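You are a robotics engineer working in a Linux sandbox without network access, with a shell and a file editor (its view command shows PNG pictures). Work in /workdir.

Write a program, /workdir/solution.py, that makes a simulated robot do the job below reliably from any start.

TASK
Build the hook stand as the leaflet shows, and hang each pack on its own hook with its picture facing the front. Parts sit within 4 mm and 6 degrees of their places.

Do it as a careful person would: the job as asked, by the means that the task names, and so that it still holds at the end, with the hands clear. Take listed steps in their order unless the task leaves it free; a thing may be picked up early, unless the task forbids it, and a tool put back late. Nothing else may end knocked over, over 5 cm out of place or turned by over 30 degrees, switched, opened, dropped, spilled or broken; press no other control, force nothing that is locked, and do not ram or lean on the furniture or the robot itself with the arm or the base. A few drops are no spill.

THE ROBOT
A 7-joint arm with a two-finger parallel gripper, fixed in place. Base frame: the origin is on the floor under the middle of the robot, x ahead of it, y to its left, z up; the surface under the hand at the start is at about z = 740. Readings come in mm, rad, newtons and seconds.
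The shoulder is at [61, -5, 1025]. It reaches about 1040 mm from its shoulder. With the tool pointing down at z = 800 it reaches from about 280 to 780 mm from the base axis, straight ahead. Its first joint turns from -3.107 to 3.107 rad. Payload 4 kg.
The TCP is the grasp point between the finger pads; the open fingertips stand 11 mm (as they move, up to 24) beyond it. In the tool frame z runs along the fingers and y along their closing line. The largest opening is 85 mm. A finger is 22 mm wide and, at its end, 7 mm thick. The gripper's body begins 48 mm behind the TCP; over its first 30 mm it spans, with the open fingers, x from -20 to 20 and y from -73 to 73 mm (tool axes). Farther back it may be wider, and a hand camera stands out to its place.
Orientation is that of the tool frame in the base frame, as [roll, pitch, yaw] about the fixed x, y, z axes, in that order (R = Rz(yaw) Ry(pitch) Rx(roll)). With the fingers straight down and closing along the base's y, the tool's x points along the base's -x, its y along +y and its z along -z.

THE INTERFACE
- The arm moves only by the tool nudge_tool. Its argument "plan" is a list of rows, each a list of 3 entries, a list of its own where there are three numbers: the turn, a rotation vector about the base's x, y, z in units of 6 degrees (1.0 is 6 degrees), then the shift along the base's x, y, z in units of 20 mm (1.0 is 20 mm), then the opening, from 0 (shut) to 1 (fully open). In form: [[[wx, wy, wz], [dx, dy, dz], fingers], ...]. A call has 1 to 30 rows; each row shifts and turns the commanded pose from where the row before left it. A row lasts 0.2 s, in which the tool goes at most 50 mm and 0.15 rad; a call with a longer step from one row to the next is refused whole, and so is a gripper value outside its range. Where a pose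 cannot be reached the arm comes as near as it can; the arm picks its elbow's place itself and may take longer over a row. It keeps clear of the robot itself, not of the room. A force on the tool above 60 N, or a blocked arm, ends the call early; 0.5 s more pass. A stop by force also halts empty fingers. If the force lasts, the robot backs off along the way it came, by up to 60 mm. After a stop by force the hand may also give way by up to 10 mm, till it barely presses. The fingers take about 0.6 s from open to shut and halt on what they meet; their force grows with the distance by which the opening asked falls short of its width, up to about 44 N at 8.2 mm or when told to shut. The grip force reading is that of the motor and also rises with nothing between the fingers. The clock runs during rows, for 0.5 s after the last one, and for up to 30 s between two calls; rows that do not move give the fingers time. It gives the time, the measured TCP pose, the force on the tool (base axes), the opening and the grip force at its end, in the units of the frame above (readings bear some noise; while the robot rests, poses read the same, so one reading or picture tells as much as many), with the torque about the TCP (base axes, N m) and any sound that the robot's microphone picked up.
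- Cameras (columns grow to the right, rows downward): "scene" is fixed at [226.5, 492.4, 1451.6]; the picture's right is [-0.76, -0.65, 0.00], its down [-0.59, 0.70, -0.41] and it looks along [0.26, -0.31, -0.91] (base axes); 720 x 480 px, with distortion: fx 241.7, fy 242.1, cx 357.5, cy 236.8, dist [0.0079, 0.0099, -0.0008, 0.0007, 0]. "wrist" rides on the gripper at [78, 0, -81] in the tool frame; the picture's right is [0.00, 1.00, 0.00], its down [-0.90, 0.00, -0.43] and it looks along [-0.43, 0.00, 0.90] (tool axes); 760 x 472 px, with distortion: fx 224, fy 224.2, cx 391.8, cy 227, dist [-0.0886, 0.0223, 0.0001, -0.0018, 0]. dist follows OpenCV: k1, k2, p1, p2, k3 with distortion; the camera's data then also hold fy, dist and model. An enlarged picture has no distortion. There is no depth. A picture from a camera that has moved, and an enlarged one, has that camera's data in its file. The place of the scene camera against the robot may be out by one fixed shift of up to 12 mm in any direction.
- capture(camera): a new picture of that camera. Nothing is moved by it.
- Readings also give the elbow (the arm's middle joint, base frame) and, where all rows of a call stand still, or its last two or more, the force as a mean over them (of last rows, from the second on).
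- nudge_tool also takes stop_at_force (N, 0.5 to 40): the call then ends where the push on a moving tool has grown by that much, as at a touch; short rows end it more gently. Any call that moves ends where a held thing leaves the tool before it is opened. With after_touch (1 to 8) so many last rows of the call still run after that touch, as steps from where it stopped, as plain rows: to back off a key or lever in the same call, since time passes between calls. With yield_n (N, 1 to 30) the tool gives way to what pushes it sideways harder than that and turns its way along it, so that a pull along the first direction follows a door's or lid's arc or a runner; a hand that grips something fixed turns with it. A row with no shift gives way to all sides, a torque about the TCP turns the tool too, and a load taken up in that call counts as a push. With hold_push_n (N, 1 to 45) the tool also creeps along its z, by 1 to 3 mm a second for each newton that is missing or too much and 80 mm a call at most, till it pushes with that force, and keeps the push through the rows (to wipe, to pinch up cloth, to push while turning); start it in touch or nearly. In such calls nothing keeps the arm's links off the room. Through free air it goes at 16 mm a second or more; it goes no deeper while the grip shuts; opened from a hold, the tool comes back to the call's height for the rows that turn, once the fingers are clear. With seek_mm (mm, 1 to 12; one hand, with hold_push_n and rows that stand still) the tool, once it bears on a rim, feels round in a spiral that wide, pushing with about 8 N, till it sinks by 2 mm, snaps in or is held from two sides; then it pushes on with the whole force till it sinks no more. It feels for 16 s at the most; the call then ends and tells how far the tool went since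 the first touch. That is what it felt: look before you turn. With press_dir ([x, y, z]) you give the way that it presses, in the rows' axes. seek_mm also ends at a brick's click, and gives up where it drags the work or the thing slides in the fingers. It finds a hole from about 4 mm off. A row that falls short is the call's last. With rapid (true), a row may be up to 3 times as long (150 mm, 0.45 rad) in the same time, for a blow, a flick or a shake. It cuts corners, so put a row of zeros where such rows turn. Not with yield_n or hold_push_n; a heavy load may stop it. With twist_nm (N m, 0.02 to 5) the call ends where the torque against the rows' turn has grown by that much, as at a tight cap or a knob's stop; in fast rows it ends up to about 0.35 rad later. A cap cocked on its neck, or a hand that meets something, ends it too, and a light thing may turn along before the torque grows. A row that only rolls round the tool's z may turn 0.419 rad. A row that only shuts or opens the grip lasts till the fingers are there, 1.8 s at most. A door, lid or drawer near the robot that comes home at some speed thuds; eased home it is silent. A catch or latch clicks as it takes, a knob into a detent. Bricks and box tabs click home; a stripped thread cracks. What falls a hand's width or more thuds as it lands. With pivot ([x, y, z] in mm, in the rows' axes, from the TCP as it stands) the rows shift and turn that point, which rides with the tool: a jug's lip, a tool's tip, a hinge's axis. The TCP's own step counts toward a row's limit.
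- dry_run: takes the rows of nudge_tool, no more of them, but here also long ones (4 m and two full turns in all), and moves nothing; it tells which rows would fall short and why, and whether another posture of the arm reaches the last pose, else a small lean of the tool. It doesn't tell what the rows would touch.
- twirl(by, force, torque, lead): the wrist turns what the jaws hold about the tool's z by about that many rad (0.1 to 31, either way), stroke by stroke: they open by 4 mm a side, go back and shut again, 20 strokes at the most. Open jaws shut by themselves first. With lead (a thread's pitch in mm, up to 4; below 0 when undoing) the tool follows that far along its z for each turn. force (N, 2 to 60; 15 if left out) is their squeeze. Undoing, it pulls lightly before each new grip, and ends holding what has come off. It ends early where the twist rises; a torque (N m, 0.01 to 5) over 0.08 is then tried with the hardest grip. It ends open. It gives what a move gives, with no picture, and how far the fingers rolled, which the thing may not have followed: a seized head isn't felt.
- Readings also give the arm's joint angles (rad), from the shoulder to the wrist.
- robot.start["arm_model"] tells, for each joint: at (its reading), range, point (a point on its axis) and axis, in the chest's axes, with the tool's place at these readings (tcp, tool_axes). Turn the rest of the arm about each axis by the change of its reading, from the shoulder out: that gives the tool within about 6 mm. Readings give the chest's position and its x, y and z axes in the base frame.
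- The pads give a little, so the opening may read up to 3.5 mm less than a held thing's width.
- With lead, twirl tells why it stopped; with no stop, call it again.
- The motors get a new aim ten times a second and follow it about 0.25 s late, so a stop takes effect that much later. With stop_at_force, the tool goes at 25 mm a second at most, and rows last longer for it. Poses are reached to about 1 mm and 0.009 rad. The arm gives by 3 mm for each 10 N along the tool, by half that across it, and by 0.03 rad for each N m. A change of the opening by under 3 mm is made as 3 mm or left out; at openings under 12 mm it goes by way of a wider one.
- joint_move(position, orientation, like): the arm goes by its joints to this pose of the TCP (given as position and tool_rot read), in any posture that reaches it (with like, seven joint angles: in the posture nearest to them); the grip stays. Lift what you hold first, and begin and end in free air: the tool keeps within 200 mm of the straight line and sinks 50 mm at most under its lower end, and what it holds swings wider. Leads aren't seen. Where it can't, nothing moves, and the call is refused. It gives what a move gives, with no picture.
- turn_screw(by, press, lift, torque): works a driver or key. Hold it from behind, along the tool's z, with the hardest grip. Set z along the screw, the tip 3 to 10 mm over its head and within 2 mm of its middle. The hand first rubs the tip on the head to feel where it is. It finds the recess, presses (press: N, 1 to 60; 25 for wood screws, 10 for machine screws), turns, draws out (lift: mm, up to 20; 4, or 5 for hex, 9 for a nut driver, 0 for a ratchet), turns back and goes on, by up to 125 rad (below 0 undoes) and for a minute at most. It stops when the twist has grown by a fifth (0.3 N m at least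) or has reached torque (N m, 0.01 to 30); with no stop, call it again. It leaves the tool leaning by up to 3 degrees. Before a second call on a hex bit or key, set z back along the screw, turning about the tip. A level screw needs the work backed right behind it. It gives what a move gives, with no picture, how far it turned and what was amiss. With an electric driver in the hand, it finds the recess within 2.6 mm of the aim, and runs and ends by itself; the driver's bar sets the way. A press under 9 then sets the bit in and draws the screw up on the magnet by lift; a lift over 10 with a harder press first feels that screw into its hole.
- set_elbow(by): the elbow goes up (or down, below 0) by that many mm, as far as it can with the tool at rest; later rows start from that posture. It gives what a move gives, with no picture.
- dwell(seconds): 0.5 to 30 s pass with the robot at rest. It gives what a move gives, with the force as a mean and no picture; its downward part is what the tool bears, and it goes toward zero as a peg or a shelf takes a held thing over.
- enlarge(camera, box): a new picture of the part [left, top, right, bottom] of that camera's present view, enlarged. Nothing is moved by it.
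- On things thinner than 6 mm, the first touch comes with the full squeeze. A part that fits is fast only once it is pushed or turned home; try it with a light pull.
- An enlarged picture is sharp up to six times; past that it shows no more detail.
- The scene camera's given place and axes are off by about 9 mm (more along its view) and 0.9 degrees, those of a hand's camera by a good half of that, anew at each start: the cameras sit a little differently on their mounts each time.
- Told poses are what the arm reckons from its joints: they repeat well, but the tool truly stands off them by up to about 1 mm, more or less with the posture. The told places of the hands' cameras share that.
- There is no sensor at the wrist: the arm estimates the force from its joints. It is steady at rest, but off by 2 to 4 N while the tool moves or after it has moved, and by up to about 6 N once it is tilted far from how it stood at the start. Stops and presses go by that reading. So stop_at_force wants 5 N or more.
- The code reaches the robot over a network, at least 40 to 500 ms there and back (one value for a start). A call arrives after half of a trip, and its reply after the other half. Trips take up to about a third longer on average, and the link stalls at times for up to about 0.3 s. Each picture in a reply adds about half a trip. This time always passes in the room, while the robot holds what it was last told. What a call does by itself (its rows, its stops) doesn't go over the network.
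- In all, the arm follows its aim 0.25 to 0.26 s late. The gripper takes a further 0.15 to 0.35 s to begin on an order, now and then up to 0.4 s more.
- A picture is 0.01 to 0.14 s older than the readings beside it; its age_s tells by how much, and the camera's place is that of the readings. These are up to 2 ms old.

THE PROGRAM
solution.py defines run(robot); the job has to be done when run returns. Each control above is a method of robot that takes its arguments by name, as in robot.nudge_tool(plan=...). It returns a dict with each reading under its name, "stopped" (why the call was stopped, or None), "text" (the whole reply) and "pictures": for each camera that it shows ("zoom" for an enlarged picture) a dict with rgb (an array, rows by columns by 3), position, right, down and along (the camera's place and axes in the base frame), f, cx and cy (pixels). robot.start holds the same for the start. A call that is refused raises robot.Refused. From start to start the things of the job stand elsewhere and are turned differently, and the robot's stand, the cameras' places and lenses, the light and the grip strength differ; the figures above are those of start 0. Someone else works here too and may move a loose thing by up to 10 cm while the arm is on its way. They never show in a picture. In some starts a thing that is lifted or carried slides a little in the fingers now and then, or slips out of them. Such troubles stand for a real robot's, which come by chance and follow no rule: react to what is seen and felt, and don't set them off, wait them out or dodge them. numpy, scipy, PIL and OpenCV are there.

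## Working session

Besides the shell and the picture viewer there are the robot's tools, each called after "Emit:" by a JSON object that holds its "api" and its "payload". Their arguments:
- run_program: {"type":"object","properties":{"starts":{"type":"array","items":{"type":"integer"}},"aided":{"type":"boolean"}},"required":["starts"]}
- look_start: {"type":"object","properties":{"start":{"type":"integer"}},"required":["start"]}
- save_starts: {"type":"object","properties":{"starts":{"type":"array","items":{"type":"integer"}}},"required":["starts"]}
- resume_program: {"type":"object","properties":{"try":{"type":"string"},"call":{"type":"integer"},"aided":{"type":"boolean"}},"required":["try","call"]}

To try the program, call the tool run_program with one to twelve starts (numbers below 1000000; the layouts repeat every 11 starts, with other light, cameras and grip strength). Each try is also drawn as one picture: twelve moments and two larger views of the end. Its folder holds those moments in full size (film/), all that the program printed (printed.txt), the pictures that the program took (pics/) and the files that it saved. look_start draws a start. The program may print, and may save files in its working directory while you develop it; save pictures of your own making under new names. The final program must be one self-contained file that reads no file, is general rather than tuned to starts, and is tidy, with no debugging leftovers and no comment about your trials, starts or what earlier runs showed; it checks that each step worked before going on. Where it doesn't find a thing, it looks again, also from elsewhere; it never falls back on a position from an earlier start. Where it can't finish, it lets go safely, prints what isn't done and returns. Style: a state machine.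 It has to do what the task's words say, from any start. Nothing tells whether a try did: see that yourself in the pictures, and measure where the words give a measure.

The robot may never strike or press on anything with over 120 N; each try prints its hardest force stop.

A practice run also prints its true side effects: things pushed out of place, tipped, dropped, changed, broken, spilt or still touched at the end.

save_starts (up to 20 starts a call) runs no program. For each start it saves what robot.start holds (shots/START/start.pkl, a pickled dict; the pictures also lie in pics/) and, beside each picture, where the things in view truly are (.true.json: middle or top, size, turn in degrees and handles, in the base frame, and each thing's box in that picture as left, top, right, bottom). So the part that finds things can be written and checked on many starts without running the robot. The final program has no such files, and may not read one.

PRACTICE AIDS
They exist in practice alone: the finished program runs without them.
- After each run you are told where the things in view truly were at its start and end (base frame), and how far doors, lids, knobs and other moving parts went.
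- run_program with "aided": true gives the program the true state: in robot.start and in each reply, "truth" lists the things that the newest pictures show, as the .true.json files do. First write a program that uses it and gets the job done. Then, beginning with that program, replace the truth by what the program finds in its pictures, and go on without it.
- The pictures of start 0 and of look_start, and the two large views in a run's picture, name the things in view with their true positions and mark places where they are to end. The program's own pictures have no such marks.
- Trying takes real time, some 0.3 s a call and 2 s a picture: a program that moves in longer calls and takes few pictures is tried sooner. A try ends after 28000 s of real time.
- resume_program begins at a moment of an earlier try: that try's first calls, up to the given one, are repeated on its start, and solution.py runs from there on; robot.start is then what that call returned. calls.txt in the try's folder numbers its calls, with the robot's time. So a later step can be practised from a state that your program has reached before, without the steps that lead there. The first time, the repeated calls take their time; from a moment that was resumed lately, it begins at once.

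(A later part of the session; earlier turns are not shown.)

```bash
cd /workdir && cat src/d_vision.py src/d_wseek.py
```

```text
# ---------------------------------------------------------------------------- vision

# Hue (degrees), saturation and brightness (share of white) of each colour.
COLOURS = {
    "yellow": ((48, 75), (0.55, 1), (0.45, 9)),
    "red": ((-18, 10), (0.38, 1), (0.15, 9)),
    "blue": ((198, 238), (0.45, 1), (0.12, 9)),
    "green": ((100, 150), (0.45, 1), (0.12, 9)),
    "purple": ((248, 292), (0.35, 1), (0.12, 9)),
    "pine": ((31, 52), (0.15, 0.65), (0.62, 9)),
    "wood": ((12, 42), (0.18, 0.8), (0.2, 0.8)),
    "pale": ((-30, 330), (0, 0.17), (0.55, 9)),
    "steel": ((-30, 330), (0, 0.3), (0.2, 9)),
}
MAP_CELL = 3.0


def sample(image, pixels):
    """Values of the image at a two-dimensional array of pixel positions."""
    return cv2.remap(image, pixels.astype(np.float32), None, cv2.INTER_LINEAR,
                     borderMode=cv2.BORDER_REPLICATE)


def white_of(pictures):
    """The colour that white things have under this light."""
    rgb = np.vstack([picture.rgb[::4, ::4].reshape(-1, 3) for picture in pictures])
    rgb = rgb[rgb.max(1) < 252]
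    return np.median(rgb[rgb.min(1) >= np.percentile(rgb.min(1), 88)], axis=0)


class Picture:
    """An undistorted picture from the hand camera; `hand` lists what hides parts of it."""

    def __init__(self, shot, pose, hand):
        self.rgb, self.pose, self.hand = shot["rgb"], pose, hand
        self.focal, self.centre = shot["f"], np.array([shot["cx"], shot["cy"]])
        self.size = np.array(self.rgb.shape[1::-1])
        self._tones, self._masks = {}, {}

    @property
    def eye(self):
        return self.pose[:3, 3]

    def project(self, points):
        seen = carry(inverse(self.pose), points)
        return self.centre + self.focal * seen[..., :2] / np.maximum(seen[..., 2:], 1.0)

    def inside(self, pixels, margin=4):
        return ((pixels > margin) & (pixels < self.size - 1 - margin)).all(-1)

    def tone(self, blur):
        if blur not in self._tones:
            self._tones[blur] = cv2.GaussianBlur(np.sqrt(self.rgb + np.float32(4)), (0, 0), blur)
        return self._tones[blur]

    def mask(self, colour, white):
        if colour not in self._masks:
            self._masks[colour] = self._classify(colour, white)
        return self._masks[colour]

    def _classify(self, colour, white):
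        balanced = (self.tone(1) ** 2 - 4) / np.float32(white)
        hsv = cv2.cvtColor(np.maximum(balanced, 0), cv2.COLOR_RGB2HSV)
        hsv[..., 0] = (hsv[..., 0] + 30) % 360 - 30
        low, high = np.transpose(COLOURS["wood"])
        bench = hsv[((hsv >= low) & (hsv <= high)).all(2)]
        low, high = np.transpose(COLOURS[colour])
        if colour == "pine" and len(bench):  # yellower and lighter than the bench
            low[[0, 2]] = np.median(bench[:, 0]) + 3.5, np.median(bench[:, 2]) * 1.08
        return ((hsv >= low) & (hsv <= high)).all(2).astype(np.float32)

    def unhidden(self, points, bodies):
        """Indices of the points that are in the picture with nothing in front."""
        index = np.flatnonzero(self.inside(self.project(points)))
        for body in [*bodies, *self.hand]:
            index = index[~body.blocks(self.eye, points[index])]
        return index


class Camera:
    """Takes enlarged pictures with the hand camera; `place` is its pose in the tool frame."""

    def __init__(self, robot, arm):
        self.robot, self.arm = robot, arm
        shot = robot.start["pictures"]["wrist"]
        told = shift(*shot["position"])
        axes = np.transpose([shot["right"], shot["down"], shot["along"]])
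        told[:3, :3] = Rotation.from_matrix(axes).as_matrix()
        self.place = inverse(arm.pose) @ told
        self.lens = np.array([[shot["f"], 0, shot["cx"]], [0, shot["fy"], shot["cy"]], [0, 0, 1]])
        self.distortion = np.array(shot["dist"], float)
        self.size = np.array(shot["rgb"].shape[1::-1])

    def _enlarge(self, seen, margin):
        """The enlarged shot round these points of the camera's frame."""
        seen = np.column_stack([seen[:, :2], np.maximum(seen[:, 2], 20)])
        pixels = cv2.projectPoints(seen, np.zeros(3), np.zeros(3), self.lens, self.distortion)[0]
        pixels = np.clip(pixels[:, 0], 0, self.size)
        size = np.clip(np.ptp(pixels, axis=0) + 2 * margin, self.size / 6, self.size)
        corner = np.clip((pixels.min(0) + pixels.max(0) - size) / 2, 0, self.size - size)
        reply = self.robot.enlarge(camera="wrist", box=[int(v) for v in (*corner, *corner + size)])
        return reply["pictures"]["zoom"]

    def close_up(self, points, margin=14):
        shot = self._enlarge(carry(inverse(self.arm.pose @ self.place), points), margin)
        return Picture(shot, self.arm.pose @ self.place, [self.arm.hand])

    def wide(self):
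        """A picture of the whole field that the fingers leave free."""
        return self.close_up(carry(self.arm.pose @ self.place, grid([0], [-105, 9], [100])), 0)

    def fingers(self):
        """A picture of the open fingers, posed in the tool frame."""
        return Picture(self._enlarge(carry(inverse(self.place), PADS.corners), 24), self.place, [])


class Outline:
    """The edges of a body that a picture should show."""

    on_wire = False
    vagueness = 0.15  # how far, in mm, such a line may be seen from where it is
    least_blur = 0.0

    def __init__(self, picture, body, others, limit=400):
        shape = body.shape
        chosen = shape.on_wire == self.on_wire
        points = carry(body.pose, shape.points[chosen])
        index = picture.unhidden(points, [body, *others])
        stride = max(1, math.ceil(len(index) / limit))
        index = index[::stride]
        tangents = shape.tangents[chosen][index] @ body.pose[:3, :3].T
        self.picture, self.points = picture, points[index]
        self.pixels = picture.project(self.points)
        ahead = picture.project(self.points + 0.1 * tangents) - self.pixels
        self.along = unit(ahead)
        self.normals = self.along @ [[0, 1], [-1, 0]]
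        self.grain = carry(inverse(picture.pose), self.points)[:, 2] / picture.focal
        # Each sample counts by its length on view, and a line against the background
        # counts more than one between two faces.
        sight = unit(self.points - picture.eye)
        backed = np.all([body.blocks(picture.eye, self.points + 60 * sight
                                     + side * unit(np.cross(tangents, sight)))
                         for side in (-0.8, 0.8)], axis=0)
        length = np.linalg.norm(ahead, axis=1) * 10 * self.grain * shape.spacing * stride
        self.weights = length * np.where(backed, 0.35, 1.0)

    def _blur(self, millimetres):
        pixels = max(millimetres, self.least_blur) / np.median(self.grain)
        return 2 ** int(np.clip(np.log2(pixels), 0, 3))

    def _contrast(self, look, pixels, way, apart):
        return np.linalg.norm(look(pixels + apart * way) - look(pixels - apart * way), axis=2)

    def support(self, motions, tolerance):
        """For each motion of the body, the length of outline that then lies on edges."""
        blur = self._blur(tolerance * 0.7)
        look = functools.partial(sample, self.picture.tone(blur))
        moved = self.points @ motions[:, :3, :3].transpose(0, 2, 1) + motions[:, None, :3, 3]
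        pixels = self.picture.project(moved)
        across, along = (self._contrast(look, pixels, way, 1.3 * blur)
                         for way in (self.normals, self.along))
        contrast = np.maximum(across - along, 0)
        return (contrast / (contrast + 1.2) * self.picture.inside(pixels)) @ self.weights

    def offsets(self, reach):
        """How far (mm) the likeliest edge lies from each sample, and how clear it is."""
        def look(pixels):
            return sum(sample(tone, pixels + k * self.along) for k in (-3, -1, 1, 3)) / 4

        blur = self._blur(reach / 3)
        tone = self.picture.tone(blur)
        limit = max(2.5 * blur, reach / np.median(self.grain))
        steps = span(limit + 0.5 * blur, blur / 2)
        line = self.pixels + steps[:, None, None] * self.normals
        slope = self._contrast(look, line, self.normals, blur).T
        before, here, after, steps = slope[:, :-2], slope[:, 1:-1], slope[:, 2:], steps[1:-1]
        merit = ((here > before) & (here >= after)) * np.minimum(here, 1.5)
        merit = merit * np.exp(-1.5 * (steps / limit) ** 2)
        best = np.arange(len(merit)), merit.argmax(1)
        bend = np.minimum(before[best] - 2 * here[best] + after[best], -1e-6)
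        offset = steps[best[1]] + np.clip(0.25 * (before[best] - after[best]) / bend, -1, 1) * blur
        return offset * self.grain, np.clip((here[best] - 0.15) / 0.5, 0, 1) * (merit[best] > 0)

    def slopes(self, frame):
        """How the samples move across their edges with a twist of this frame."""
        camera = self.picture.pose
        skew = -((self.pixels - self.picture.centre) * self.normals).sum(1) / self.picture.focal
        push = np.column_stack([self.normals, skew]) @ camera[:3, :3].T @ frame[:3, :3]
        return np.hstack([push, np.cross(carry(inverse(frame), self.points), push)])


class WireOutline(Outline):
    """The wires of a body; they show as streaks that differ from what lies on either side."""

    on_wire = True
    vagueness = 0.35
    least_blur = 1.0

    def _contrast(self, look, pixels, way, apart):
        middle, aside = look(pixels), way * np.maximum(3 / self.grain, 2 * apart)[:, None]
        return np.minimum(*(np.linalg.norm(look(pixels + side * aside) - middle, axis=2)
                            for side in (-1, 1)))


def outlines(body, pictures, others, limit=400):
    sorts = (Outline, WireOutline) if body.shape.on_wire.any() else (Outline,)
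    found = [sort(picture, body, others, limit) for picture in pictures for sort in sorts]
    return [outline for outline in found if len(outline.points) >= 6]


def agreement(body, pictures, others):
    """The share of the body's outline that lies on edges, and the length on view.

    Lines across count as much as lines along, so a long thing cannot slide unnoticed.
    """
    rated = total = 0.0
    for picture in pictures:
        eased = Body(body.shape, body.pose)
        if len(pictures) > 1:  # far-apart views disagree by a millimetre or two
            refine(eased, shift(*body.middle), np.array([2, 2, 2, 0, 0, 0.01]), [picture],
                   others, (3, 2))
        found, sought = np.eye(2), 2 * np.eye(2)
        for outline in outlines(eased, [picture], others, 800):
            offset, clarity = outline.offsets(4 * outline.vagueness + 2 * np.median(outline.grain))
            scatter = np.hypot(2 * outline.vagueness, 0.9 * outline.grain)
            hit = clarity * np.exp(-0.5 * (offset / scatter) ** 2)
            found = found + (outline.normals.T * outline.weights * hit) @ outline.normals
            sought = sought + (outline.normals.T * outline.weights) @ outline.normals
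        length = np.trace(sought) - 4
        rated += length * math.sqrt(np.linalg.det(found) / np.linalg.det(sought))
        total += length
    return rated / max(total, 1.0), total


def refine(body, frame, freedom, pictures, others, reaches):
    """Draws the body onto the edges by twists of `frame` about as large as `freedom`."""
    prior, total = 1 / (freedom + 1e-6) ** 2, np.zeros(6)
    for reach in reaches:
        rows = [np.zeros((0, 9))]
        for outline in outlines(body, pictures, others):
            offset, clarity = outline.offsets(reach)
            noise = np.hypot(outline.vagueness, 0.5 * outline.grain)
            rows.append(np.column_stack([
                outline.slopes(frame), offset, np.maximum(reach / 3, 2 * noise),
                clarity * outline.weights / (20 * noise ** 2)]))
        rows = np.vstack(rows)
        slopes, (offset, scale, trust), step = rows[:, :6], rows[:, 6:].T, np.zeros(6)
        for softness in (3, 2, 1.5, 1, 1, 1):
            weight = trust / (1 + ((offset - slopes @ step) / (softness * scale)) ** 2) ** 2
            step = np.linalg.solve((slopes.T * weight) @ slopes + np.diag(prior),
                                   (slopes.T * weight) @ offset - prior * total)
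        total += step
        body.pose = frame @ twist(step) @ inverse(frame) @ body.pose


def distinct(twists, support, count, apart):
    """The best supported twists that are no near neighbours of better ones."""
    twists, chosen = twists[np.argsort(-support)], []
    while len(twists) and len(chosen) < count:
        chosen.append(twists[0])
        twists = twists[(np.abs(twists - twists[0]) > apart).any(1)]
    return np.array(chosen)


def locate(body, frame, freedom, pictures, others, rivals=1):
    """Searches round the body's pose for its outline.  Returns the body as found, rated.

    `freedom` gives the shifts (mm) along and the turns (degrees) about the axes of `frame`.
    The search runs from coarse to fine; `rivals` guesses are followed to the end.
    """
    def motions(twists):
        moves = np.tile(np.eye(4), (len(twists), 1, 1))
        moves[:, :3, :3] = Rotation.from_rotvec(twists[:, 3:]).as_matrix()
        moves[:, :3, 3] = twists[:, :3]
        return frame @ moves @ inverse(frame)

    freedom = np.array([*freedom[:3], *np.radians(freedom[3:])])
    lever = np.linalg.norm(carry(body.pose, body.shape.points) - frame[:3, 3], axis=1).max()
    scales = np.array([1, 1, 1, *[1.5 / lever] * 3])
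    step = 0.8
    while np.prod([len(span(f, step * s)) for f, s in zip(freedom, scales)]) > 2500:
        step *= 1.15
    twists = grid(*[span(f, step * s) for f, s in zip(freedom, scales)])
    views = outlines(body, pictures, others, 160)
    while True:
        moves = motions(twists)
        support = sum((view.support(moves, step) for view in views), np.zeros(len(twists)))
        support *= 1 - 0.03 * ((twists / (freedom + 1e-6)) ** 2).sum(1)
        if step <= 1.2:
            break
        step /= 2
        nearby = grid(*[[-step * s, 0, step * s] if f > step * s else [0]
                        for f, s in zip(freedom, scales)])
        best = distinct(twists, support, max(4, 2500 // len(nearby)), 2.5 * step * scales)
        twists = np.unique((best[:, None] + nearby).reshape(-1, 6).round(6), axis=0)
    guesses = [Body(body.shape, move @ body.pose)
               for move in motions(distinct(twists, support, rivals, 2 * scales))]
    for guess in guesses:
        refine(guess, frame, freedom, pictures, others, (1.5, 1.0, 0.7, 0.5))
        guess.rating, guess.on_view = agreement(guess, pictures, others)
    return max(guesses, key=lambda guess: guess.rating)


class TopView:
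    """A map of the bench, made by laying the pictures onto level planes."""

    def __init__(self, pictures, white):
        self.pictures, self.white = pictures, white
        eyes = np.array([picture.eye[:2] for picture in pictures])
        self.origin = eyes.min(0) - 400
        xs, ys = (np.arange(a, b, MAP_CELL) for a, b in zip(self.origin, eyes.max(0) + 400))
        self.cells = np.dstack(np.meshgrid(xs, ys))

    def level(self, z):
        return np.dstack([self.cells, np.full(self.cells.shape[:2], z)])

    def share(self, colour, z):
        """For each cell at this height, the share of its views that show the colour."""
        hits = views = 0.0
        for picture in self.pictures:
            pixels = picture.project(self.level(z))
            seen = picture.inside(pixels, 0)
            hits = hits + seen * sample(picture.mask(colour, self.white), pixels)
            views = views + seen
        return np.float32(hits / np.maximum(views, 1))

    def look_up(self, layer, points):
        return sample(layer, (points[None, :, :2] - self.origin) / MAP_CELL)[0]

    def patches(self, colour, z, length, width, count):
        """Poses of the best matches for a level rectangle of this colour."""
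        share = self.share(colour, z)
        offsets = span(math.hypot(length, width) / 2 + 18, MAP_CELL)
        x, y = np.meshgrid(offsets, offsets)
        angles = np.arange(0, 180, min(15, 600 / length))
        matches = []
        for angle in np.radians(angles):
            beyond = np.maximum(np.abs(x * np.cos(angle) + y * np.sin(angle)) - length / 2,
                                np.abs(y * np.cos(angle) - x * np.sin(angle)) - width / 2)
            core, rim = beyond <= 0, (beyond > 3) & (beyond < 15)
            matches.append(cv2.filter2D(share, -1, np.float32(core / core.sum() - rim / rim.sum())))
        best, turned = np.max(matches, 0), np.argmax(matches, 0)
        poses = []
        while len(poses) < count and best.max() > 0.12:
            cell = np.unravel_index(best.argmax(), best.shape)
            poses.append(shift(*self.cells[cell], z) @ turn(Z_AXIS, angles[turned[cell]]))
            best[np.linalg.norm(self.cells - self.cells[cell], axis=2) < 0.6 * length] = 0
        return poses


# ---------------------------------------------------------------------- fallen things

SCAN_CELLS = 15  # cells of the search grid in a shape's radius


def difference(now, then):
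    """How much each pixel differs, from 0 to 1, from an earlier picture from the same place."""
    pixels = np.dstack(np.meshgrid(*map(np.arange, now.size)))
    rays = np.dstack([(pixels - now.centre) / now.focal, np.ones(pixels.shape[:2])])
    rays = rays @ now.pose[:3, :3].T
    ground = now.eye + rays * (TABLE_Z - now.eye[2]) / rays[..., 2:]
    ratio = 2 * np.log(now.tone(1) / sample(then.tone(1), then.project(ground)))
    ratio -= np.median(ratio, axis=(0, 1))
    lighter = ratio.mean(2)
    tinge = np.linalg.norm(ratio - lighter[..., None], axis=2)
    return np.clip(np.max([tinge / 0.12, lighter / 0.25, -lighter / 0.6], axis=0) - 0.6, 0, 1)


def uncovered(picture, bodies):
    """A mask of the pixels that lie off these bodies."""
    mask = np.ones(picture.rgb.shape[:2], np.float32)
    for body in bodies:
        for box in body.shape.boxes:
            corners = np.int32(picture.project(carry(body.pose, grid(*box))))
            cv2.fillConvexPoly(mask, cv2.convexHull(corners), 0)
        for pixel in np.int32(picture.project(carry(body.pose, body.shape.points))).tolist():
            cv2.circle(mask, pixel, 4, 0, -1)
    return mask


class Changes:
    """Where a lost body can be: where it `was`, and where the bench no longer looks as it did."""

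    def __init__(self, view, earlier, was):
        self.view = view
        self.masks = [np.ones(now.rgb.shape[:2]) if was.pose is None
                      else np.maximum(difference(now, then), 1 - uncovered(now, [was]))
                      for now, then in zip(view.pictures, earlier.pictures)]

    def hull(self, points, masks, spread):
        """How far all pictures agree on their masks at a two-dimensional array of points."""
        least, views = 1.0, 0
        for picture, mask in zip(self.view.pictures, masks):
            pixels = picture.project(points)
            seen = picture.inside(pixels)
            values = sample(cv2.dilate(mask, np.ones((2 * spread + 1,) * 2)), pixels)
            least, views = np.minimum(least, np.where(seen, values, 1)), views + seen
        return np.float32(least * (views / len(masks)) ** 2)

    def spots(self, colour, known, apart):
        """Yields the places where something of this colour has appeared, the clearest first."""
        cells, heights = self.view.cells, TABLE_Z + np.array([8, 20, 35, 60, 100, 150])
        masks = [mask * picture.mask(colour, self.view.white) * uncovered(picture, known)
                 for picture, mask in zip(self.view.pictures, self.masks)]
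        layers = [cv2.GaussianBlur(self.hull(self.view.level(z), masks, 1), (0, 0), 12 / MAP_CELL)
                  for z in heights]
        best, layer = np.max(layers, 0), np.argmax(layers, 0)
        while best.max() > 0.02:
            cell = np.unravel_index(best.argmax(), best.shape)
            middle = cells[cell]
            for _ in range(6):
                near = np.linalg.norm(cells - middle, axis=2) < apart
                middle = np.average(cells[near], axis=0, weights=best[near])
            yield np.array([*middle, heights[layer[cell]]])
            best[near] = best[cell] = 0


def edge_tensors(picture, others, points, blur):
    """For each point a matrix M: t M t tells how well a line along t there lies on edges.

    The edges of known bodies are left out.
    """
    grain = np.linalg.norm(points.mean((0, 1)) - picture.eye) / picture.focal
    tone = picture.tone(1 if grain > 0.35 else 2)
    across, down = (np.gradient(tone, axis=axis) / grain for axis in (1, 0))
    field = np.dstack([(across ** 2 - down ** 2).sum(2), 2 * (across * down).sum(2)])
    field = np.float32(field / ((across ** 2 + down ** 2).sum(2, keepdims=True) + 0.25))
    for outline in [line for body in others for line in outlines(body, [picture], others, 2000)]:
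        for pixel in np.int32(outline.pixels).tolist():
            cv2.circle(field, pixel, round((3.5 if outline.on_wire else 2.2) / grain), 0, -1)
    pixels = picture.project(points)
    field = sample(cv2.GaussianBlur(field, (0, 0), blur / grain), pixels)
    square, skew = np.moveaxis(field * picture.inside(pixels)[..., None], 2, 0)
    slant = (pixels - picture.centre) / picture.focal
    to_picture = picture.pose[:3, :2].T - slant[..., None] * picture.pose[:3, 2]
    flat = np.stack([-square, -skew, -skew, square], 2).reshape(*square.shape, 2, 2)
    return np.swapaxes(to_picture, 2, 3) @ flat @ to_picture


def attitudes(shape):
    """Rotations that point the shape's long side every way and roll it about that side."""
    long_side_first = np.roll(np.eye(3), np.ptp(shape.corners, axis=0).argmax(), axis=1)
    angles = [(roll, pitch, yaw) for roll, pitch in grid(np.arange(0, 360, 22.5), span(90, 10))
              for yaw in np.arange(0, 360, 360 / max(1, round(36 * math.cos(math.radians(pitch)))))]
    return Rotation.from_euler("xyz", angles, degrees=True).as_matrix() @ long_side_first


def scan(shape, spot, pictures, others, changes):
    """Yields bodies in any attitude near the spot whose edges lie on new edges, the best first."""
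    cell, reach = shape.radius / SCAN_CELLS, SCAN_CELLS
    floor = max(spot[2] - 2 * shape.radius, TABLE_Z - 2 * cell)
    zs = np.arange(floor, spot[2] + 2 * shape.radius, cell)
    xs, ys = (value + cell * span(2 * reach, 1) for value in spot[:2])
    points = grid(zs, ys, xs)[:, ::-1].reshape(-1, len(xs), 3)
    tensors = sum(edge_tensors(picture, others, points, 0.8 * cell) for picture in pictures)
    changed = changes.hull(points, changes.masks, round(cell / 2)).ravel()
    tensors = ((tensors + 0.1 * np.eye(3)).reshape(-1, 9).T * changed).astype(np.float32, "C")
    chosen = np.linspace(0, len(shape.points) - 1, 96).astype(int)
    local, axes = shape.points[chosen] - shape.middle, np.abs(shape.tangents[chosen]).argmax(1)
    sights, rated = unit(np.array([spot - picture.eye for picture in pictures])), []
    for rotation in attitudes(shape):
        lines = np.float32(np.einsum("ik,jk->kij", rotation, rotation).reshape(3, 9)) @ tensors
        lines = lines.reshape(3, len(zs), len(ys), len(xs))
        offsets = np.round(local @ rotation.T / cell).astype(int)
        middle = np.array([reach, reach, 2 - offsets[:, 2].min()])
        layers = len(zs) - reach - middle[2]
        if layers > 0:
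            total = sum(lines[axis, z:z + layers, y:y + 2 * reach + 1, x:x + 2 * reach + 1]
                        for axis, (x, y, z) in zip(axes.tolist(), (offsets + middle).tolist()))
            x, y, z = middle + np.unravel_index(total.argmax(), total.shape)[::-1]
            pose = shift(xs[x], ys[y], zs[z])
            pose[:3, :3] = rotation
            on_view = (1 - (sights @ rotation) ** 2).sum(0)[axes].sum()
            rated.append((total.max() / math.sqrt(on_view), pose @ shift(*-shape.middle)))
    given = []
    for _, pose in sorted(rated, key=lambda entry: -entry[0]):
        body = Body(shape, pose)
        if all(np.linalg.norm(body.corners - other, axis=1).max() > 4 * cell for other in given):
            given.append(body.corners)
            yield body
```

```bash
cd /workdir && cat src/e_parts.py
```

```text
# ----------------------------------------------------------------------------- parts

# The tool's pose in the part's frame, the width held, the opening asked, the lean and a cost.
Grasp = collections.namedtuple("Grasp", "pose width ask lean cost")


def grasps(width, ask, points, spins, leans, depths, side=np.eye(4)):
    """Grasps from the part's top or another side, the fingertips `depth` beyond each point."""
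    found = []
    for (i, point), spin, lean, (j, depth) in itertools.product(
            enumerate(points), spins, leans, enumerate(depths)):
        pose = shift(*point) @ side @ turn(Z_AXIS, spin) @ turn(Y_AXIS, lean) @ POINT_DOWN
        found.append(Grasp(pose @ shift(z=depth - fingertip(width)), width, ask, lean,
                           30 * i + 15 * j + abs(lean) + 0.3 * max(lean, 0)))
    return found


def either_way(*angles):
    return [sign * angle for angle in angles for sign in (-1, 1)]


# How an upright thing shows from above: as a level rectangle of its colour round `middle`.
# It is tried at these turns, and may be off by so much (mm and degrees).
Patch = collections.namedtuple("Patch", "middle length width turns shift turn")


@dataclasses.dataclass(eq=False)
class Kind:
    """What all things of one sort share."""

    shape: Shape
    patch: Patch = None
    paint: np.ndarray = ()  # points that show the thing's colour
    grasps: list = ()
    spare_grasps: list = ()  # for a part that has fallen over
    rests: list = ()  # the attitudes in which it may be set down, the best first
    twins: list = (np.eye(4),)  # turns that leave it the same
    lift: float = 20.0  # how far it is lifted to come free
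    way_in: list = ()  # shifts from its place that lead it there
    press: float = 0.0  # how far past its place it is sent
    guard: float = 14.0  # the force (N) at which that move is given up
    pivot: tuple = (0, 0, 0)  # where it is borne
    play: tuple = ()  # how far it may sit off a seat, as shifts and turns about the pivot


UPRIGHT, HALF_TURN, QUARTERS = np.eye(4), turn(Z_AXIS, 180), (0, 90, 180, 270)
FOOT_KIND = Kind(
    FOOT, Patch((0, -36, 10), 201, 29, (0, 180), 15, 4), grid(span(95, 10), [-48, -24], [10]),
    [grasp for x in (-115, 115)
     for grasp in grasps(24, 0, [(x, 35, 26)], QUARTERS, span(20, 10), [6])])
BLOCK_KIND = Kind(
    BLOCK, Patch((0, 0, 15), 265, 65, (0, 180), 15, 5), grid(span(125, 10), [-25], [8]))
LEAFLET_KIND = Kind(
    LEAFLET, Patch((0, 20, 5), 420, 30, (0, 180), 25, 4), grid(span(200, 10), [2], [4]))
POST_KIND = Kind(
    POST, grasps=grasps(15, 0, [(0, 0, 57)], QUARTERS, span(60, 10), (14, -1)),
    spare_grasps=grasps(15, 0, [(0, 0, 50), (0, 0, 25)], QUARTERS,
                        either_way(35, 45, 55, 70, 90), (4, 0, -4)),
    rests=[turn(Y_AXIS, 90)],
    twins=[turn(Z_AXIS, spin) @ turn(X_AXIS, end) for end in (0, 180) for spin in QUARTERS],
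    lift=40, way_in=[(0, 0, 42), (0, 0, 0)], press=3.0, pivot=(0, 0, -60), play=(3, 3, 4, 2, 2, 2))
BAR_KIND = Kind(
    BAR, Patch((0, 0, 22), 254, 10, [0], 8, 4), grid(span(120, 6), [0], [15]),
    grasps(8, 0, [(x, 0, 12) for x in (0, 25, -25)], (0, 180), span(30, 10), (9, 4)),
    grasps(8, 0, [(x, 0, 12) for x in (0, 36, -36)], (0, 180),
           either_way(35, 45, 55, 125, 135, 145), [3])
    + [grasp for side in (-90, 90) for grasp in grasps(
        24.2, 0, [(36, 0, 13.1), (-36, 0, 13.1)], (0, 180), either_way(35, 45, 55), (2, -1),
        turn(X_AXIS, side))],
    rests=[UPRIGHT, turn(Y_AXIS, 90)], twins=[UPRIGHT, HALF_TURN],
    way_in=[(0, 0, 31), (0, 0, 0)], press=3.0, play=(5, 5, 5, 1.5, 1.5, 1.5))
BETWEEN_HOOKS = grasps(8, 8, [(x, 0, 20) for x in (36, -36)], (0, 180), span(30, 10), [4])
HOOK_KIND = Kind(
    HOOK, grasps=grasps(13.6, 0, [(0, 0, -9)], (0, 180), span(40, 10), (10, 5)),
    spare_grasps=grasps(13.6, 0, [(0, 0, -9)], (0, 180), either_way(*range(0, 121, 15)), (4, -1))
    + grasps(26, 0, [(0, 0, -12)], (90, 270), np.arange(-180, 180, 15), (4, -2)),
    rests=[turn(X_AXIS, 5), turn(Y_AXIS, 90), turn(Y_AXIS, -90), turn(X_AXIS, -90)], lift=40,
    way_in=[(0, -3, 38), (0, -3, 23.5), (0, -0.2, 23.5), (0, -0.2, 0)], press=2.0,
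    play=(5, 4, 0.5, 5, 1, 2))
PACK_KIND = Kind(
    PACK, Patch((0, 0, 75), 46, 22, (0, 45, 90, 135), 20, 24), grid([-19, 19], [0], [80, 89, 99]),
    grasps(46, 43, [(0, 0, 62)], (90, 270), span(50, 10), (6, -5)),
    grasps(46, 43, [(0, 0, 55), (0, 0, 30)], (90, 270), either_way(35, 45, 55, 70, 90), (6, 0))
    + grasps(21.8, 19, [(0, 0, 50), (0, 0, 30)], (0, 180), either_way(35, 45, 55, 70, 90), (6, -5)),
    rests=[UPRIGHT, turn(X_AXIS, -90), turn(X_AXIS, 90), turn(Y_AXIS, 90), turn(Y_AXIS, -90)],
    way_in=[(0, -53, 6), (0, -30, 6), (0, -20, 4.5), (0, 0, 4), (0, 0, 0.5)], guard=8,
    pivot=(0, 0, 94), play=(5, 10, 2, 4, 3, 6))

# Places as the leaflet shows them, and where the block holds its parts.
SOCKETS = [shift(x, 35, 87) for x in (-115, 115)]
BAR_PLACE = shift(0, 35, 142)
NOTCHES = [shift(x, 0, 24) for x in (-72, 0, 72)]
ON_HOOK = shift(0, -33.5, -118.5)
# The joints have play: a hook hangs a little low, and more so once the stand bears a pack.
EMPTY_SAG, LOADED_SAG = shift(0, 0, -2.0), shift(0, -2.5, -4.2)
CARD_CHROMA = np.array([0.17, 0.03, -0.2])
PACK_COLOURS = ["blue", "green", "purple"]
BLOCK_HOLES = [shift(x, 0, 83) for x in (-64, -112)]
BLOCK_RAIL = [shift(x, 17, 48) for x in (-12.5, 45.5, 103.5)]


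class Thing(Body):
    """Something on the bench; its pose is None while it is not found.

    holder: the thing that it stands in or hangs on.  slot: which of its kind's places it is for.
    home: it has been seen to sit there as it should.  tries: how often its handling has failed.
    """

    def __init__(self, name, kind, colour="steel", slot=None):
        super().__init__(kind.shape, None)
        self.name, self.kind, self.colour, self.slot = name, kind, colour, slot
        self.tries = 0
        self.lose()

    def lose(self):
        self.pose, self.holder, self.home = None, None, False
        self.facing_known = self.kind is not PACK_KIND

    def offset_from(self, place):
        """How far the pivot is from where it would be at this place, in the place's axes."""
        return carry(inverse(place) @ self.pose, self.kind.pivot) - self.kind.pivot


class Bench:
    """All that is known about the things on the bench."""

    def __init__(self):
        self.foot = Thing("foot", FOOT_KIND, "yellow")
        self.block = Thing("hook block", BLOCK_KIND, "pine")
        self.posts = [Thing(f"post {i + 1}", POST_KIND) for i in range(2)]
        self.bar = Thing("crossbar", BAR_KIND, "red", 0)
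        self.hooks = [Thing(f"hook {i + 1}", HOOK_KIND) for i in range(3)]
        self.packs = [Thing(f"{colour} pack", PACK_KIND, colour, slot)
                      for slot, colour in enumerate(PACK_COLOURS)]
        self.steps = [self.posts, [self.bar], self.hooks, self.packs]
        self.parts = [part for step in self.steps for part in step]
        self.things = [self.foot, self.block, *self.parts]
        self.leaflets = []
        self.white = None

    def bodies(self, *but):
        return [thing for thing in self.things + self.leaflets
                if thing.pose is not None and thing not in but]

    def fitted(self, kind):
        return {part.slot: part for part in self.parts if part.kind is kind and part.home}

    def holds(self, holder, body):
        return body in self.parts and body.holder is holder

    def bears_load(self, part):
        """Whether a fitted part of the next step rests on this one."""
        if part.kind is HOOK_KIND:
            return part.slot in self.fitted(PACK_KIND)
        return bool(self.fitted({POST_KIND: BAR_KIND, BAR_KIND: HOOK_KIND}.get(part.kind)))

    def move(self, thing, pose):
        """Gives a thing a new pose; what it holds goes with it."""
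        for part in self.parts:
            if part.holder is thing:
                part.pose = pose @ inverse(thing.pose) @ part.pose
        thing.pose = pose

    def free_slots(self, part):
        """The places that this part could go to now."""
        ready = {POST_KIND: [0, 1], BAR_KIND: [0] * (len(self.fitted(POST_KIND)) == 2),
                 HOOK_KIND: [0, 1, 2] * len(self.fitted(BAR_KIND)),
                 PACK_KIND: [slot for slot in self.fitted(HOOK_KIND) if slot == part.slot]}
        taken = [other.slot for other in self.parts
                 if other is not part and other.kind is part.kind and other.holder is self.foot]
        return [slot for slot in ready[part.kind] if slot not in taken]

    def drawn_place(self, kind, slot):
        """The place in the leaflet, in the foot's frame."""
        if kind is POST_KIND:
            return SOCKETS[slot]
        if kind is BAR_KIND:
            return BAR_PLACE
        return BAR_PLACE @ NOTCHES[slot] @ (ON_HOOK if kind is PACK_KIND else UPRIGHT)

    def place(self, kind, slot):
        """Where the part has to go."""
        drawn = self.foot.pose @ self.drawn_place(kind, slot)
        if kind is not PACK_KIND:
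            return drawn
        loaded = any(pack.holder for pack in self.packs)
        return drawn @ (LOADED_SAG if loaded else EMPTY_SAG)

    def sits_well(self, part, slack=1.0):
        """Whether the part is borne at its place, and level."""
        place = self.place(part.kind, part.slot)
        turned = np.degrees(place[:3, :3].T @ rotation_between(place, part.pose))
        allowed = np.array((6, 1.2, 1.2) if part.kind is BAR_KIND else (8, 6, 6))
        return (np.linalg.norm(part.offset_from(place)) < 4 * slack
                and (np.abs(turned) < slack * allowed).all())

    def settle(self, part):
        """Takes note of it where a part that was lost has come to rest in a place of the stand."""
        for slot in self.free_slots(part):
            place = self.place(part.kind, slot)
            part.pose = min((part.pose @ twin for twin in part.kind.twins),
                            key=lambda pose: gap(pose, place)[1])
            leeway = (8, 35 if part.kind is PACK_KIND else 8, 12)
            if (np.abs(part.offset_from(place)) < leeway).all() and part.pose[2, 2] > 0.9:
                part.slot, part.holder = slot, self.foot
                part.home = self.sits_well(part) and part.facing_known
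                return

    def way_to(self, pose, kind):
        """The poses that lead a part of this kind to this pose on the stand."""
        return [shift(*self.foot.pose[:3, :3] @ offset) @ pose for offset in kind.way_in]

    def way_out(self, part):
        """The part's poses from clear of its holder down to where it is."""
        if part.holder is self.foot:
            return self.way_to(part.pose, part.kind)[:-1] + [part.pose]
        return [shift(z=part.kind.lift) @ part.pose, part.pose]


def tint(thing, body, pictures, others, white):
    """The share of the thing's painted points that show its colour with it at this pose."""
    if not len(thing.kind.paint):
        return 1.0
    points, values = carry(body.pose, thing.kind.paint), [np.zeros(0)]
    for picture in pictures:
        index = picture.unhidden(points, others)
        if len(index):
            mask = picture.mask(thing.colour, white)
            values.append(sample(mask, picture.project(points[index])[None])[0])
    values = np.concatenate(values)
    return values.mean() if len(values) else 0.0


def plausible(thing, body, pictures, others, white):
    """Whether the thing at this pose would be clear of all else, and shows its colour there."""
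    solid = [other for other in others if other.shape is not BLOCK or thing.shape is not POST]
    return (body.lowest > TABLE_Z - 4 and all(body.clearance(other) > -3 for other in solid)
            and tint(thing, body, pictures, others, white) > 0.5)


def sightings(thing, view, others):
    """Yields each likely place of the thing, upright on the bench top."""
    middle, length, width, turns, off, askew = thing.kind.patch
    for patch in view.patches(thing.colour, TABLE_Z + middle[2], length, width, 6):
        guesses = [Body(thing.shape, patch @ turn(Z_AXIS, angle) @ inverse(shift(*middle)))
                   for angle in turns]
        found = max((locate(guess, patch, (off, off, 0, 0, 0, askew), view.pictures, others)
                     for guess in guesses), key=lambda body: body.rating)
        if found.rating > 0.5 and plausible(thing, found, view.pictures, others, view.white):
            yield found


def search(thing, view, others):
    """The best sighting of the whole thing, or None."""
    best = None
    for found in sightings(thing, view, others):
        whole = any(picture.inside(picture.project(found.corners), -10).all()
                    for picture in view.pictures)
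        if whole and (best is None or found.rating > best.rating):
            best = found
            if best.rating > 0.72:
                break
    return best


def identify(part, spot, pictures, others, changes):
    """The part as it lies near this spot in whatever attitude, or None."""
    def fit(guess, off, askew, rivals):
        return locate(guess, shift(*guess.middle), (off,) * 3 + (askew,) * 3, pictures, others,
                      rivals)

    guesses = itertools.islice(scan(part.shape, spot, pictures, others, changes), 24)
    found = [fit(guess, 1.5 * part.shape.radius / SCAN_CELLS, 8, 1) for guess in guesses]
    for count, off in ((4, part.shape.radius / 14), (2, 3)):
        found = sorted(found, key=lambda body: -body.rating)[:count]
        found += [fit(body, off, 5, 6) for body in found]
    found = [body for body in found if body.rating > 0.62
             and plausible(part, body, pictures, others, changes.view.white)]
    return max(found, key=lambda body: body.rating, default=None)


def search_leaflets(view, others):
    """The leaflets that face the robot; the hand has to keep clear of them."""
    leaflets, wood = [], view.share("wood", TABLE_Z)
    found = sightings(Thing("leaflet", LEAFLET_KIND, "pale"), view, others)
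    for sheet in sorted(found, key=lambda body: -body.rating):
        before = carry(sheet.pose, grid(span(200, 10), [-12], [0]))
        if (sheet.rating > 0.6 and sheet.pose[:3, 1] @ (sheet.middle - SHOULDER) > 0
                and view.look_up(wood, before).mean() > 0.4
                and all(sheet.clearance(other) > 0 for other in leaflets)):
            leaflets.append(sheet)
    return leaflets


def faces_front(pack, picture, others, white):
    """Whether the pack's -y face is the one with the picture; None where that is unclear.

    The picture is printed on the pack's own colour, while the back is plain card.
    """
    def chroma(points):
        logs = np.log(sample(picture.tone(1), picture.project(points)[None])[0] ** 2 / white)
        return logs - logs.mean(1, keepdims=True) - CARD_CHROMA

    slant = pack.pose[:3, 1] @ unit(picture.eye - pack.middle)
    face = carry(pack.pose, grid(span(18, 3), [math.copysign(11, slant)], np.arange(36, 69, 2)))
    face = face[picture.unhidden(face, [pack, *others])]
    tab = carry(pack.pose, grid([-19, 19], [0], np.arange(78, 101, 2)))
    tab = tab[picture.unhidden(tab, others)]
    if abs(slant) < 0.3 or len(face) < 80 or len(tab) < 5:
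        return None
    own = np.median(chroma(tab), axis=0)
    coloured = np.percentile(chroma(face) @ own / (own @ own), 85)
    return None if 0.27 < coloured < 0.36 else bool((coloured > 0.3) == (slant < 0))
```

```bash
cd /workdir && cat src/f_planner.py
```

```text
# -------------------------------------------------------------------------- planning

BACK_OFF = 70.0
CLEAR_HEIGHT = TABLE_Z + 195
# Leans of the hand (degrees) for which there is room at the stand.
EASY_LEAN = {POST_KIND: 30, BAR_KIND: 30, HOOK_KIND: 40, PACK_KIND: 0}
# A way to move a part: which twin of it is taken and by which grasp, where it goes (to a slot
# of the stand, or else to a pose on the bench), and the openings to take and to leave it with.
Plan = collections.namedtuple("Plan", "twin grasp slot spot take leave")
# What the hand is like on a journey: its opening, and a held body in the tool's frame.
Cargo = collections.namedtuple("Cargo", "opening load")


def moving_bodies(tool, cargo):
    hand = hand_at(tool, cargo.opening)
    return [hand, Body(cargo.load.shape, tool @ cargo.load.pose)] if cargo.load else [hand]


def room(movers, obstacles, enough=12.0):
    """The least gap between the moving bodies and the obstacles."""
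    least = enough
    for mover in movers:
        lowest = mover.lowest
        least = min(least, lowest - TABLE_Z + 3)
        for obstacle in obstacles:
            if obstacle.highest > lowest - least:
                least = mover.clearance(obstacle, least)
            if least < 0:
                return least
    return least


def is_clear(path, cargo, obstacles, needed):
    return all(ease(tool) > -3 and room(moving_bodies(tool, cargo), obstacles, needed) >= needed
               for tool in [path[0], *subdivide(path, 16, 6)])


def within_reach(tool, by_leaning):
    """The pose drawn toward the robot, or leaned outward, until the arm reaches it."""
    for _ in range(60):
        joints, stretch = posture(tool)
        if stretch < FULL_STRETCH - 4 and joints[5] < WRIST_BEND - 0.04:
            break
        here = shift(*tool[:3, 3]) @ turn(Z_AXIS, bearing(tool[:3, 3]))
        tool = here @ (turn(Y_AXIS, -1) if by_leaning else shift(-4)) @ inverse(here) @ tool
    return tool


def shortfall(tool, cargo, height):
    return height - min(body.lowest for body in moving_bodies(tool, cargo))


def hoist(tool, cargo, obstacles, height, needed):
    """A free path from this pose up to where the hand and its load are above `height`."""
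    for slant, by_leaning in itertools.product((0, -0.4, 0.3), (False, True)):
        path = [tool]
        while len(path) < 16 and shortfall(path[-1], cargo, height) > 0.5:
            rise = min(25, shortfall(path[-1], cargo, height))
            outward = turn(Z_AXIS, bearing(path[-1][:3, 3]))[:2, 0]
            path.append(within_reach(shift(*slant * rise * outward, rise) @ path[-1], by_leaning))
        if is_clear(path, cargo, obstacles, needed):
            return path
    return None


def crossing(start, end, cargo, obstacles, height, needed):
    """A free path between two raised poses that keeps every joint within its range."""
    first, last = posture(start)[0], posture(end)[0]
    distance, _ = gap(start, end)
    count = math.ceil(max(distance / 35, np.abs(last - first).max() / 0.13, 1))
    for inward in (0, 70, 150):
        path = [start]
        for share in np.arange(1, count) / count:
            tool = tool_at(first + share * (last - first))
            outward = turn(Z_AXIS, bearing(tool[:3, 3]))[:2, 0]
            tool = shift(*-inward * math.sin(math.pi * share) * outward,
                         max(0, shortfall(tool, cargo, height))) @ tool
            path.append(within_reach(tool, False))
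        if is_clear(path + [end], cargo, obstacles, needed):
            return path + [end]
    return None


def route(start, end, cargo, obstacles):
    """Three paths, up, across and down, that lead from one pose to another; or None."""
    height = max([CLEAR_HEIGHT] + [body.highest + 12 for body in obstacles if body.shape is BAR])
    needed = min(room(moving_bodies(tool, cargo), obstacles, 9) for tool in (start, end)) - 1.5
    up, down = (hoist(tool, cargo, obstacles, height, needed) for tool in (start, end))
    across = up and down and crossing(up[-1], down[-1], cargo, obstacles, height, needed)
    return (up, across, down[::-1]) if across else None


def reach_margin(way, grasp):
    """How far inside its limits the arm stays when it takes a part along this way."""
    seat = way[-1] @ grasp.pose
    if seat[2, 2] > -0.45 or hand_at(seat, grasp.width + 2).lowest < TABLE_Z + 2:
        return -math.inf
    return min(ease(seat), ease(way[0] @ grasp.pose), ease(seat @ shift(z=-BACK_OFF)))


def reach_cost(way, grasp):
    margin = reach_margin(way, grasp)
    return 2 * max(0.0, 25 - margin) if margin > 0 else math.inf


def finger_room(part, way, grasp, obstacles):
    """The opening with which the hand can take or leave the part there, and the gap it has."""
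    seat, seated = way[-1] @ grasp.pose, Body(part.shape, way[-1])
    shut = [hand_at(pose @ grasp.pose, grasp.width + 2)
            for pose in [way[0], *subdivide(way, 12, 6)]]
    least, best = room(shut, obstacles, 6), (0.0, -math.inf)
    if least < 1.5:
        return best
    for spare in (22, 14, 8):
        opened = [hand_at(seat @ shift(z=-back), grasp.width + spare)
                  for back in np.linspace(0, BACK_OFF, 5)]
        free = min(least, room(opened, obstacles, 6), opened[0].clearance(seated, 6) + 1.5)
        if free > best[1] + 1:
            best = grasp.width + spare, free
        if free > least - 1:
            break
    return best


class Planner:
    """Chooses grasps that suit both where a part is and where it has to go."""

    def __init__(self, bench):
        self.bench = bench

    def way_in(self, part, slot, spot):
        """The poses that lead the part to a slot of the stand, or to a spot on the bench."""
        if slot is None:
            return [shift(z=25) @ spot, spot]
        return self.bench.way_to(self.bench.place(part.kind, slot), part.kind)

    def holds(self, part, held):
        """Yields the ways to hold the part, as (cost, twin, grasp, way out)."""
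        kind = part.kind
        for twin in kind.twins:
            if held:
                yield 0, twin, held._replace(pose=inverse(twin) @ held.pose), None
                continue
            way_out = [pose @ twin for pose in self.bench.way_out(part)]
            for extra, choice in ((0, kind.grasps), (40, kind.spare_grasps if part.tries else ())):
                for grasp in choice:
                    cost = extra + grasp.cost + reach_cost(way_out, grasp)
                    if cost < math.inf:
                        yield cost, twin, grasp, way_out

    def choose(self, part, goals, held=None, first_fit=False, wanted=lambda goal: True):
        """The best plan for one of the goals, or None.  `held` is a grasp already taken."""
        obstacles = self.bench.bodies(part)
        loose = [body for body in obstacles if getattr(body, "holder", None) is None
                 and body is not self.bench.foot]
        holds, ways = list(self.holds(part, held)), [self.way_in(part, *goal) for goal in goals]

        def can_rise(pose, grasp):
            cargo = Cargo(grasp.width, Body(part.shape, inverse(grasp.pose)))
            return hoist(pose @ grasp.pose, cargo, obstacles, CLEAR_HEIGHT, 1.5)

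        @functools.lru_cache(maxsize=None)
        def taking(index):
            _, _, grasp, way_out = holds[index]
            take, spare = (0, 6) if held else finger_room(part, way_out, grasp, obstacles)
            return take, spare if held or (spare > 1.5 and can_rise(way_out[0], grasp)) else 0

        @functools.lru_cache(maxsize=None)
        def usable(number):
            bodies = [Body(part.shape, pose) for pose in ways[number]]
            return room(bodies, loose) > 2 and wanted(goals[number])

        options = sorted((hold[0] + reach_cost(way, hold[2]), index, number)
                         for index, hold in enumerate(holds) for number, way in enumerate(ways))
        best, lowest = None, math.inf
        for cost, index, number in options:
            if cost >= lowest or (best and first_fit):
                break
            (_, twin, grasp, _), (take, spare) = holds[index], taking(index)
            if spare > 1.5 and usable(number):
                leave, free = finger_room(part, ways[number], grasp, obstacles)
                cost += 5 * (6 - spare) + 5 * (6 - free)
                if free > 1.5 and cost < lowest and can_rise(ways[number][0], grasp):
                    best, lowest = Plan(twin, grasp, *goals[number], take, leave), cost
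        return best

    def fitting(self, part, held=None, first_fit=False):
        """A plan that takes the part straight to a place of the stand."""
        goals = [(slot, None) for slot in self.bench.free_slots(part)]
        return self.choose(part, goals, held, first_fit)

    def free_spots(self, part, rest, view):
        """Goals on bare stretches of the bench, with the part in this attitude."""
        body = Body(part.shape, rest)
        lying = shift(*-body.middle[:2], -body.lowest) @ rest
        ground = grid(*[span(size / 2 + 20, 6) for size in np.ptp(body.corners, axis=0)[:2]], [0])
        obstacles, wood = self.bench.bodies(part), view.share("wood", TABLE_Z)
        near, goals = bearing(self.bench.foot.middle), []
        for offset, radius in sorted(grid(span(45, 5), np.arange(380, 681, 30)),
                                     key=lambda spot: 8 * abs(spot[0] - 5) + abs(spot[1] - 500)):
            for angle in range(0, 360, 30) if len(goals) < 60 else ():
                patch = around(near + offset, radius, TABLE_Z) @ turn(Z_AXIS, angle)
                body.pose = patch @ lying
                if (view.look_up(wood, carry(patch, ground)).min() > 0.3
                        and all(body.clearance(other, 45) >= 45 for other in obstacles)):
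                    goals.append((None, body.pose))
        return goals

    def set_down(self, part, view, held=None, wanted=lambda goal: True):
        """A plan that sets the part down on a free spot, as nearly upright as can be."""
        plans = (self.choose(part, self.free_spots(part, rest, view), held, wanted=wanted)
                 for rest in part.kind.rests)
        return next(filter(None, plans), None)

    def stopover(self, part, view, held=None):
        """A plan that sets the part down on a free spot from which it can go to its place."""
        def leads_on(goal):
            before, (part.pose, part.holder) = (part.pose, part.holder), (goal[1], None)
            plan = self.fitting(part, first_fit=True)
            part.pose, part.holder = before
            return plan is not None

        return self.set_down(part, view, held, leads_on)

    def easy_grasps(self, parts):
        """Grasps of these parts that leave room at the stand and, on the block, can be had."""
        kind = parts[0].kind
        easy = [grasp for grasp in kind.grasps if abs(grasp.lean) <= EASY_LEAN[kind]]
        for way in [self.bench.way_out(part) for part in parts if part.holder]:
            ways = [[pose @ twin for pose in way] for twin in kind.twins]
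            easy = [grasp for grasp in easy if any(reach_margin(way, grasp) > 3 for way in ways)]
        return sorted(easy, key=lambda grasp: grasp.cost)

    def reach_test(self):
        """A test of whether the arm reaches all places of a stand on a foot at some pose."""
        places = []
        for step in self.bench.steps[::-1]:
            kind, easy = step[0].kind, self.easy_grasps(step)
            drawn = [self.bench.drawn_place(kind, slot) for slot in range(len(step))]
            places += [(shift(*kind.way_in[0]) @ place, place, easy) for place in drawn if easy]

        def test(foot, margin):
            return all(any(reach_margin([foot @ before, foot @ place], grasp) > margin
                           for grasp in easy) for before, place, easy in places)
        return test

    def foot_goal(self, obstacles):
        """The nearest free pose of the foot at which the whole stand is well within reach."""
        foot, in_reach = self.bench.foot, self.reach_test()
        moves = sorted(grid(np.arange(6, 121, 6), span(60, 20), span(16, 4)),
                       key=lambda move: move[0] + abs(move[1]) / 20 + 2 * abs(move[2]))
        for margin, (distance, aside, spin) in itertools.product((18, 8), moves):
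            back = -distance * turn(Z_AXIS, bearing(foot.middle) + aside)[:3, 0]
            goal = shift(*back) @ foot.pose @ turn(Z_AXIS, spin)
            if in_reach(goal, margin) and not self.in_the_way(goal, obstacles):
                return goal
        return None

    def in_the_way(self, goal, obstacles):
        """The obstacles that the foot would brush on its way to this pose."""
        foot = self.bench.foot
        sweep = [Body(FOOT, pose) for pose in subdivide([foot.pose, goal], 15, 6)]
        return [other for other in obstacles
                if min(body.clearance(other, 6) for body in sweep) < foot.clearance(other, 6) - 0.5]

    def drag(self, goal):
        """A plan that takes the socket that is farther from its goal there.

        The foot swings about its other socket meanwhile.
        """
        foot = self.bench.foot
        now, then = (carry(pose, [socket[:3, 3] for socket in SOCKETS])
                     for pose in (foot.pose, goal))
        obstacles = self.bench.bodies(foot)
        for end in np.argsort(-np.linalg.norm(then - now, axis=1)):
            along = (then[end] - now[1 - end]) * (2 * end - 1)
            spot = shift(*then[end]) @ turn(Z_AXIS, math.degrees(math.atan2(along[1], along[0])))
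            spot = spot @ inverse(SOCKETS[end])
            for grasp in sorted(FOOT_KIND.grasps, key=lambda grasp: grasp.cost):
                if (grasp.pose[0, 3] > 0) == end and reach_margin([spot, foot.pose], grasp) > 3:
                    (take, spare), (leave, free) = (finger_room(foot, [pose], grasp, obstacles)
                                                    for pose in (foot.pose, spot))
                    if min(spare, free) > 1.5:
                        return Plan(UPRIGHT, grasp, None, spot, take, leave)
        return None

    def straddle(self):
        """A plan that puts the open fingers astride the fitted bar, between two hooks."""
        bar, place = self.bench.bar, self.bench.place(BAR_KIND, 0)
        for grasp in sorted(BETWEEN_HOOKS, key=lambda one: one.cost + reach_cost([place], one)):
            opening, free = finger_room(bar, [place], grasp, self.bench.bodies(bar))
            if free > 1.5 and reach_margin([place], grasp) > 3:
                return Plan(UPRIGHT, grasp, 0, None, opening, opening)
        return None


def viewpoints(body, camera_place, start, obstacles):
    """Poses that give the hand camera a good view of the body, the best first, with the sight."""
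    rated, now = [], posture(start)[0]
    points = carry(body.pose, body.shape.points[::8])
    for roll, lean, aside, farther in itertools.product(
            (180, 135, 225, 90, 270, 50, 310), (-20, 0, 20, 40), (0, -0.5, 0.5), (0, 90)):
        tool = turn(Z_AXIS, bearing(body.middle)) @ turn(Y_AXIS, -lean) @ turn(Z_AXIS, roll)
        tool = tool @ POINT_DOWN
        sight = tool[:3, :3] @ unit(np.array([-0.14, aside, 1]))
        eye = body.middle - (max(200, 2.0 * body.shape.radius) + farther) * sight
        tool[:3, 3] = eye - tool[:3, :3] @ camera_place[:3, 3]
        if ease(tool) > 8 and sight[2] < -0.7:
            cost = (15 * np.abs(posture(tool)[0] - now).max() + farther / 4 + abs(lean) / 4
                    + 10 * abs(aside))
            if body.shape is PACK:
                cost += 200 * max(0, 0.5 - abs(body.pose[:3, 1] @ sight))
            hidden = np.any([other.blocks(eye, points) for other in obstacles
                             if other is not body], axis=0)
            rated.append((cost + 150 * hidden.mean(), tool, sight))
    for _, tool, sight in sorted(rated, key=lambda view: view[0]):
        if room([hand_at(tool, FULL_OPENING)], obstacles, 25) >= 25 and tool[2, 3] > TABLE_Z + 90:
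            yield tool, sight
```

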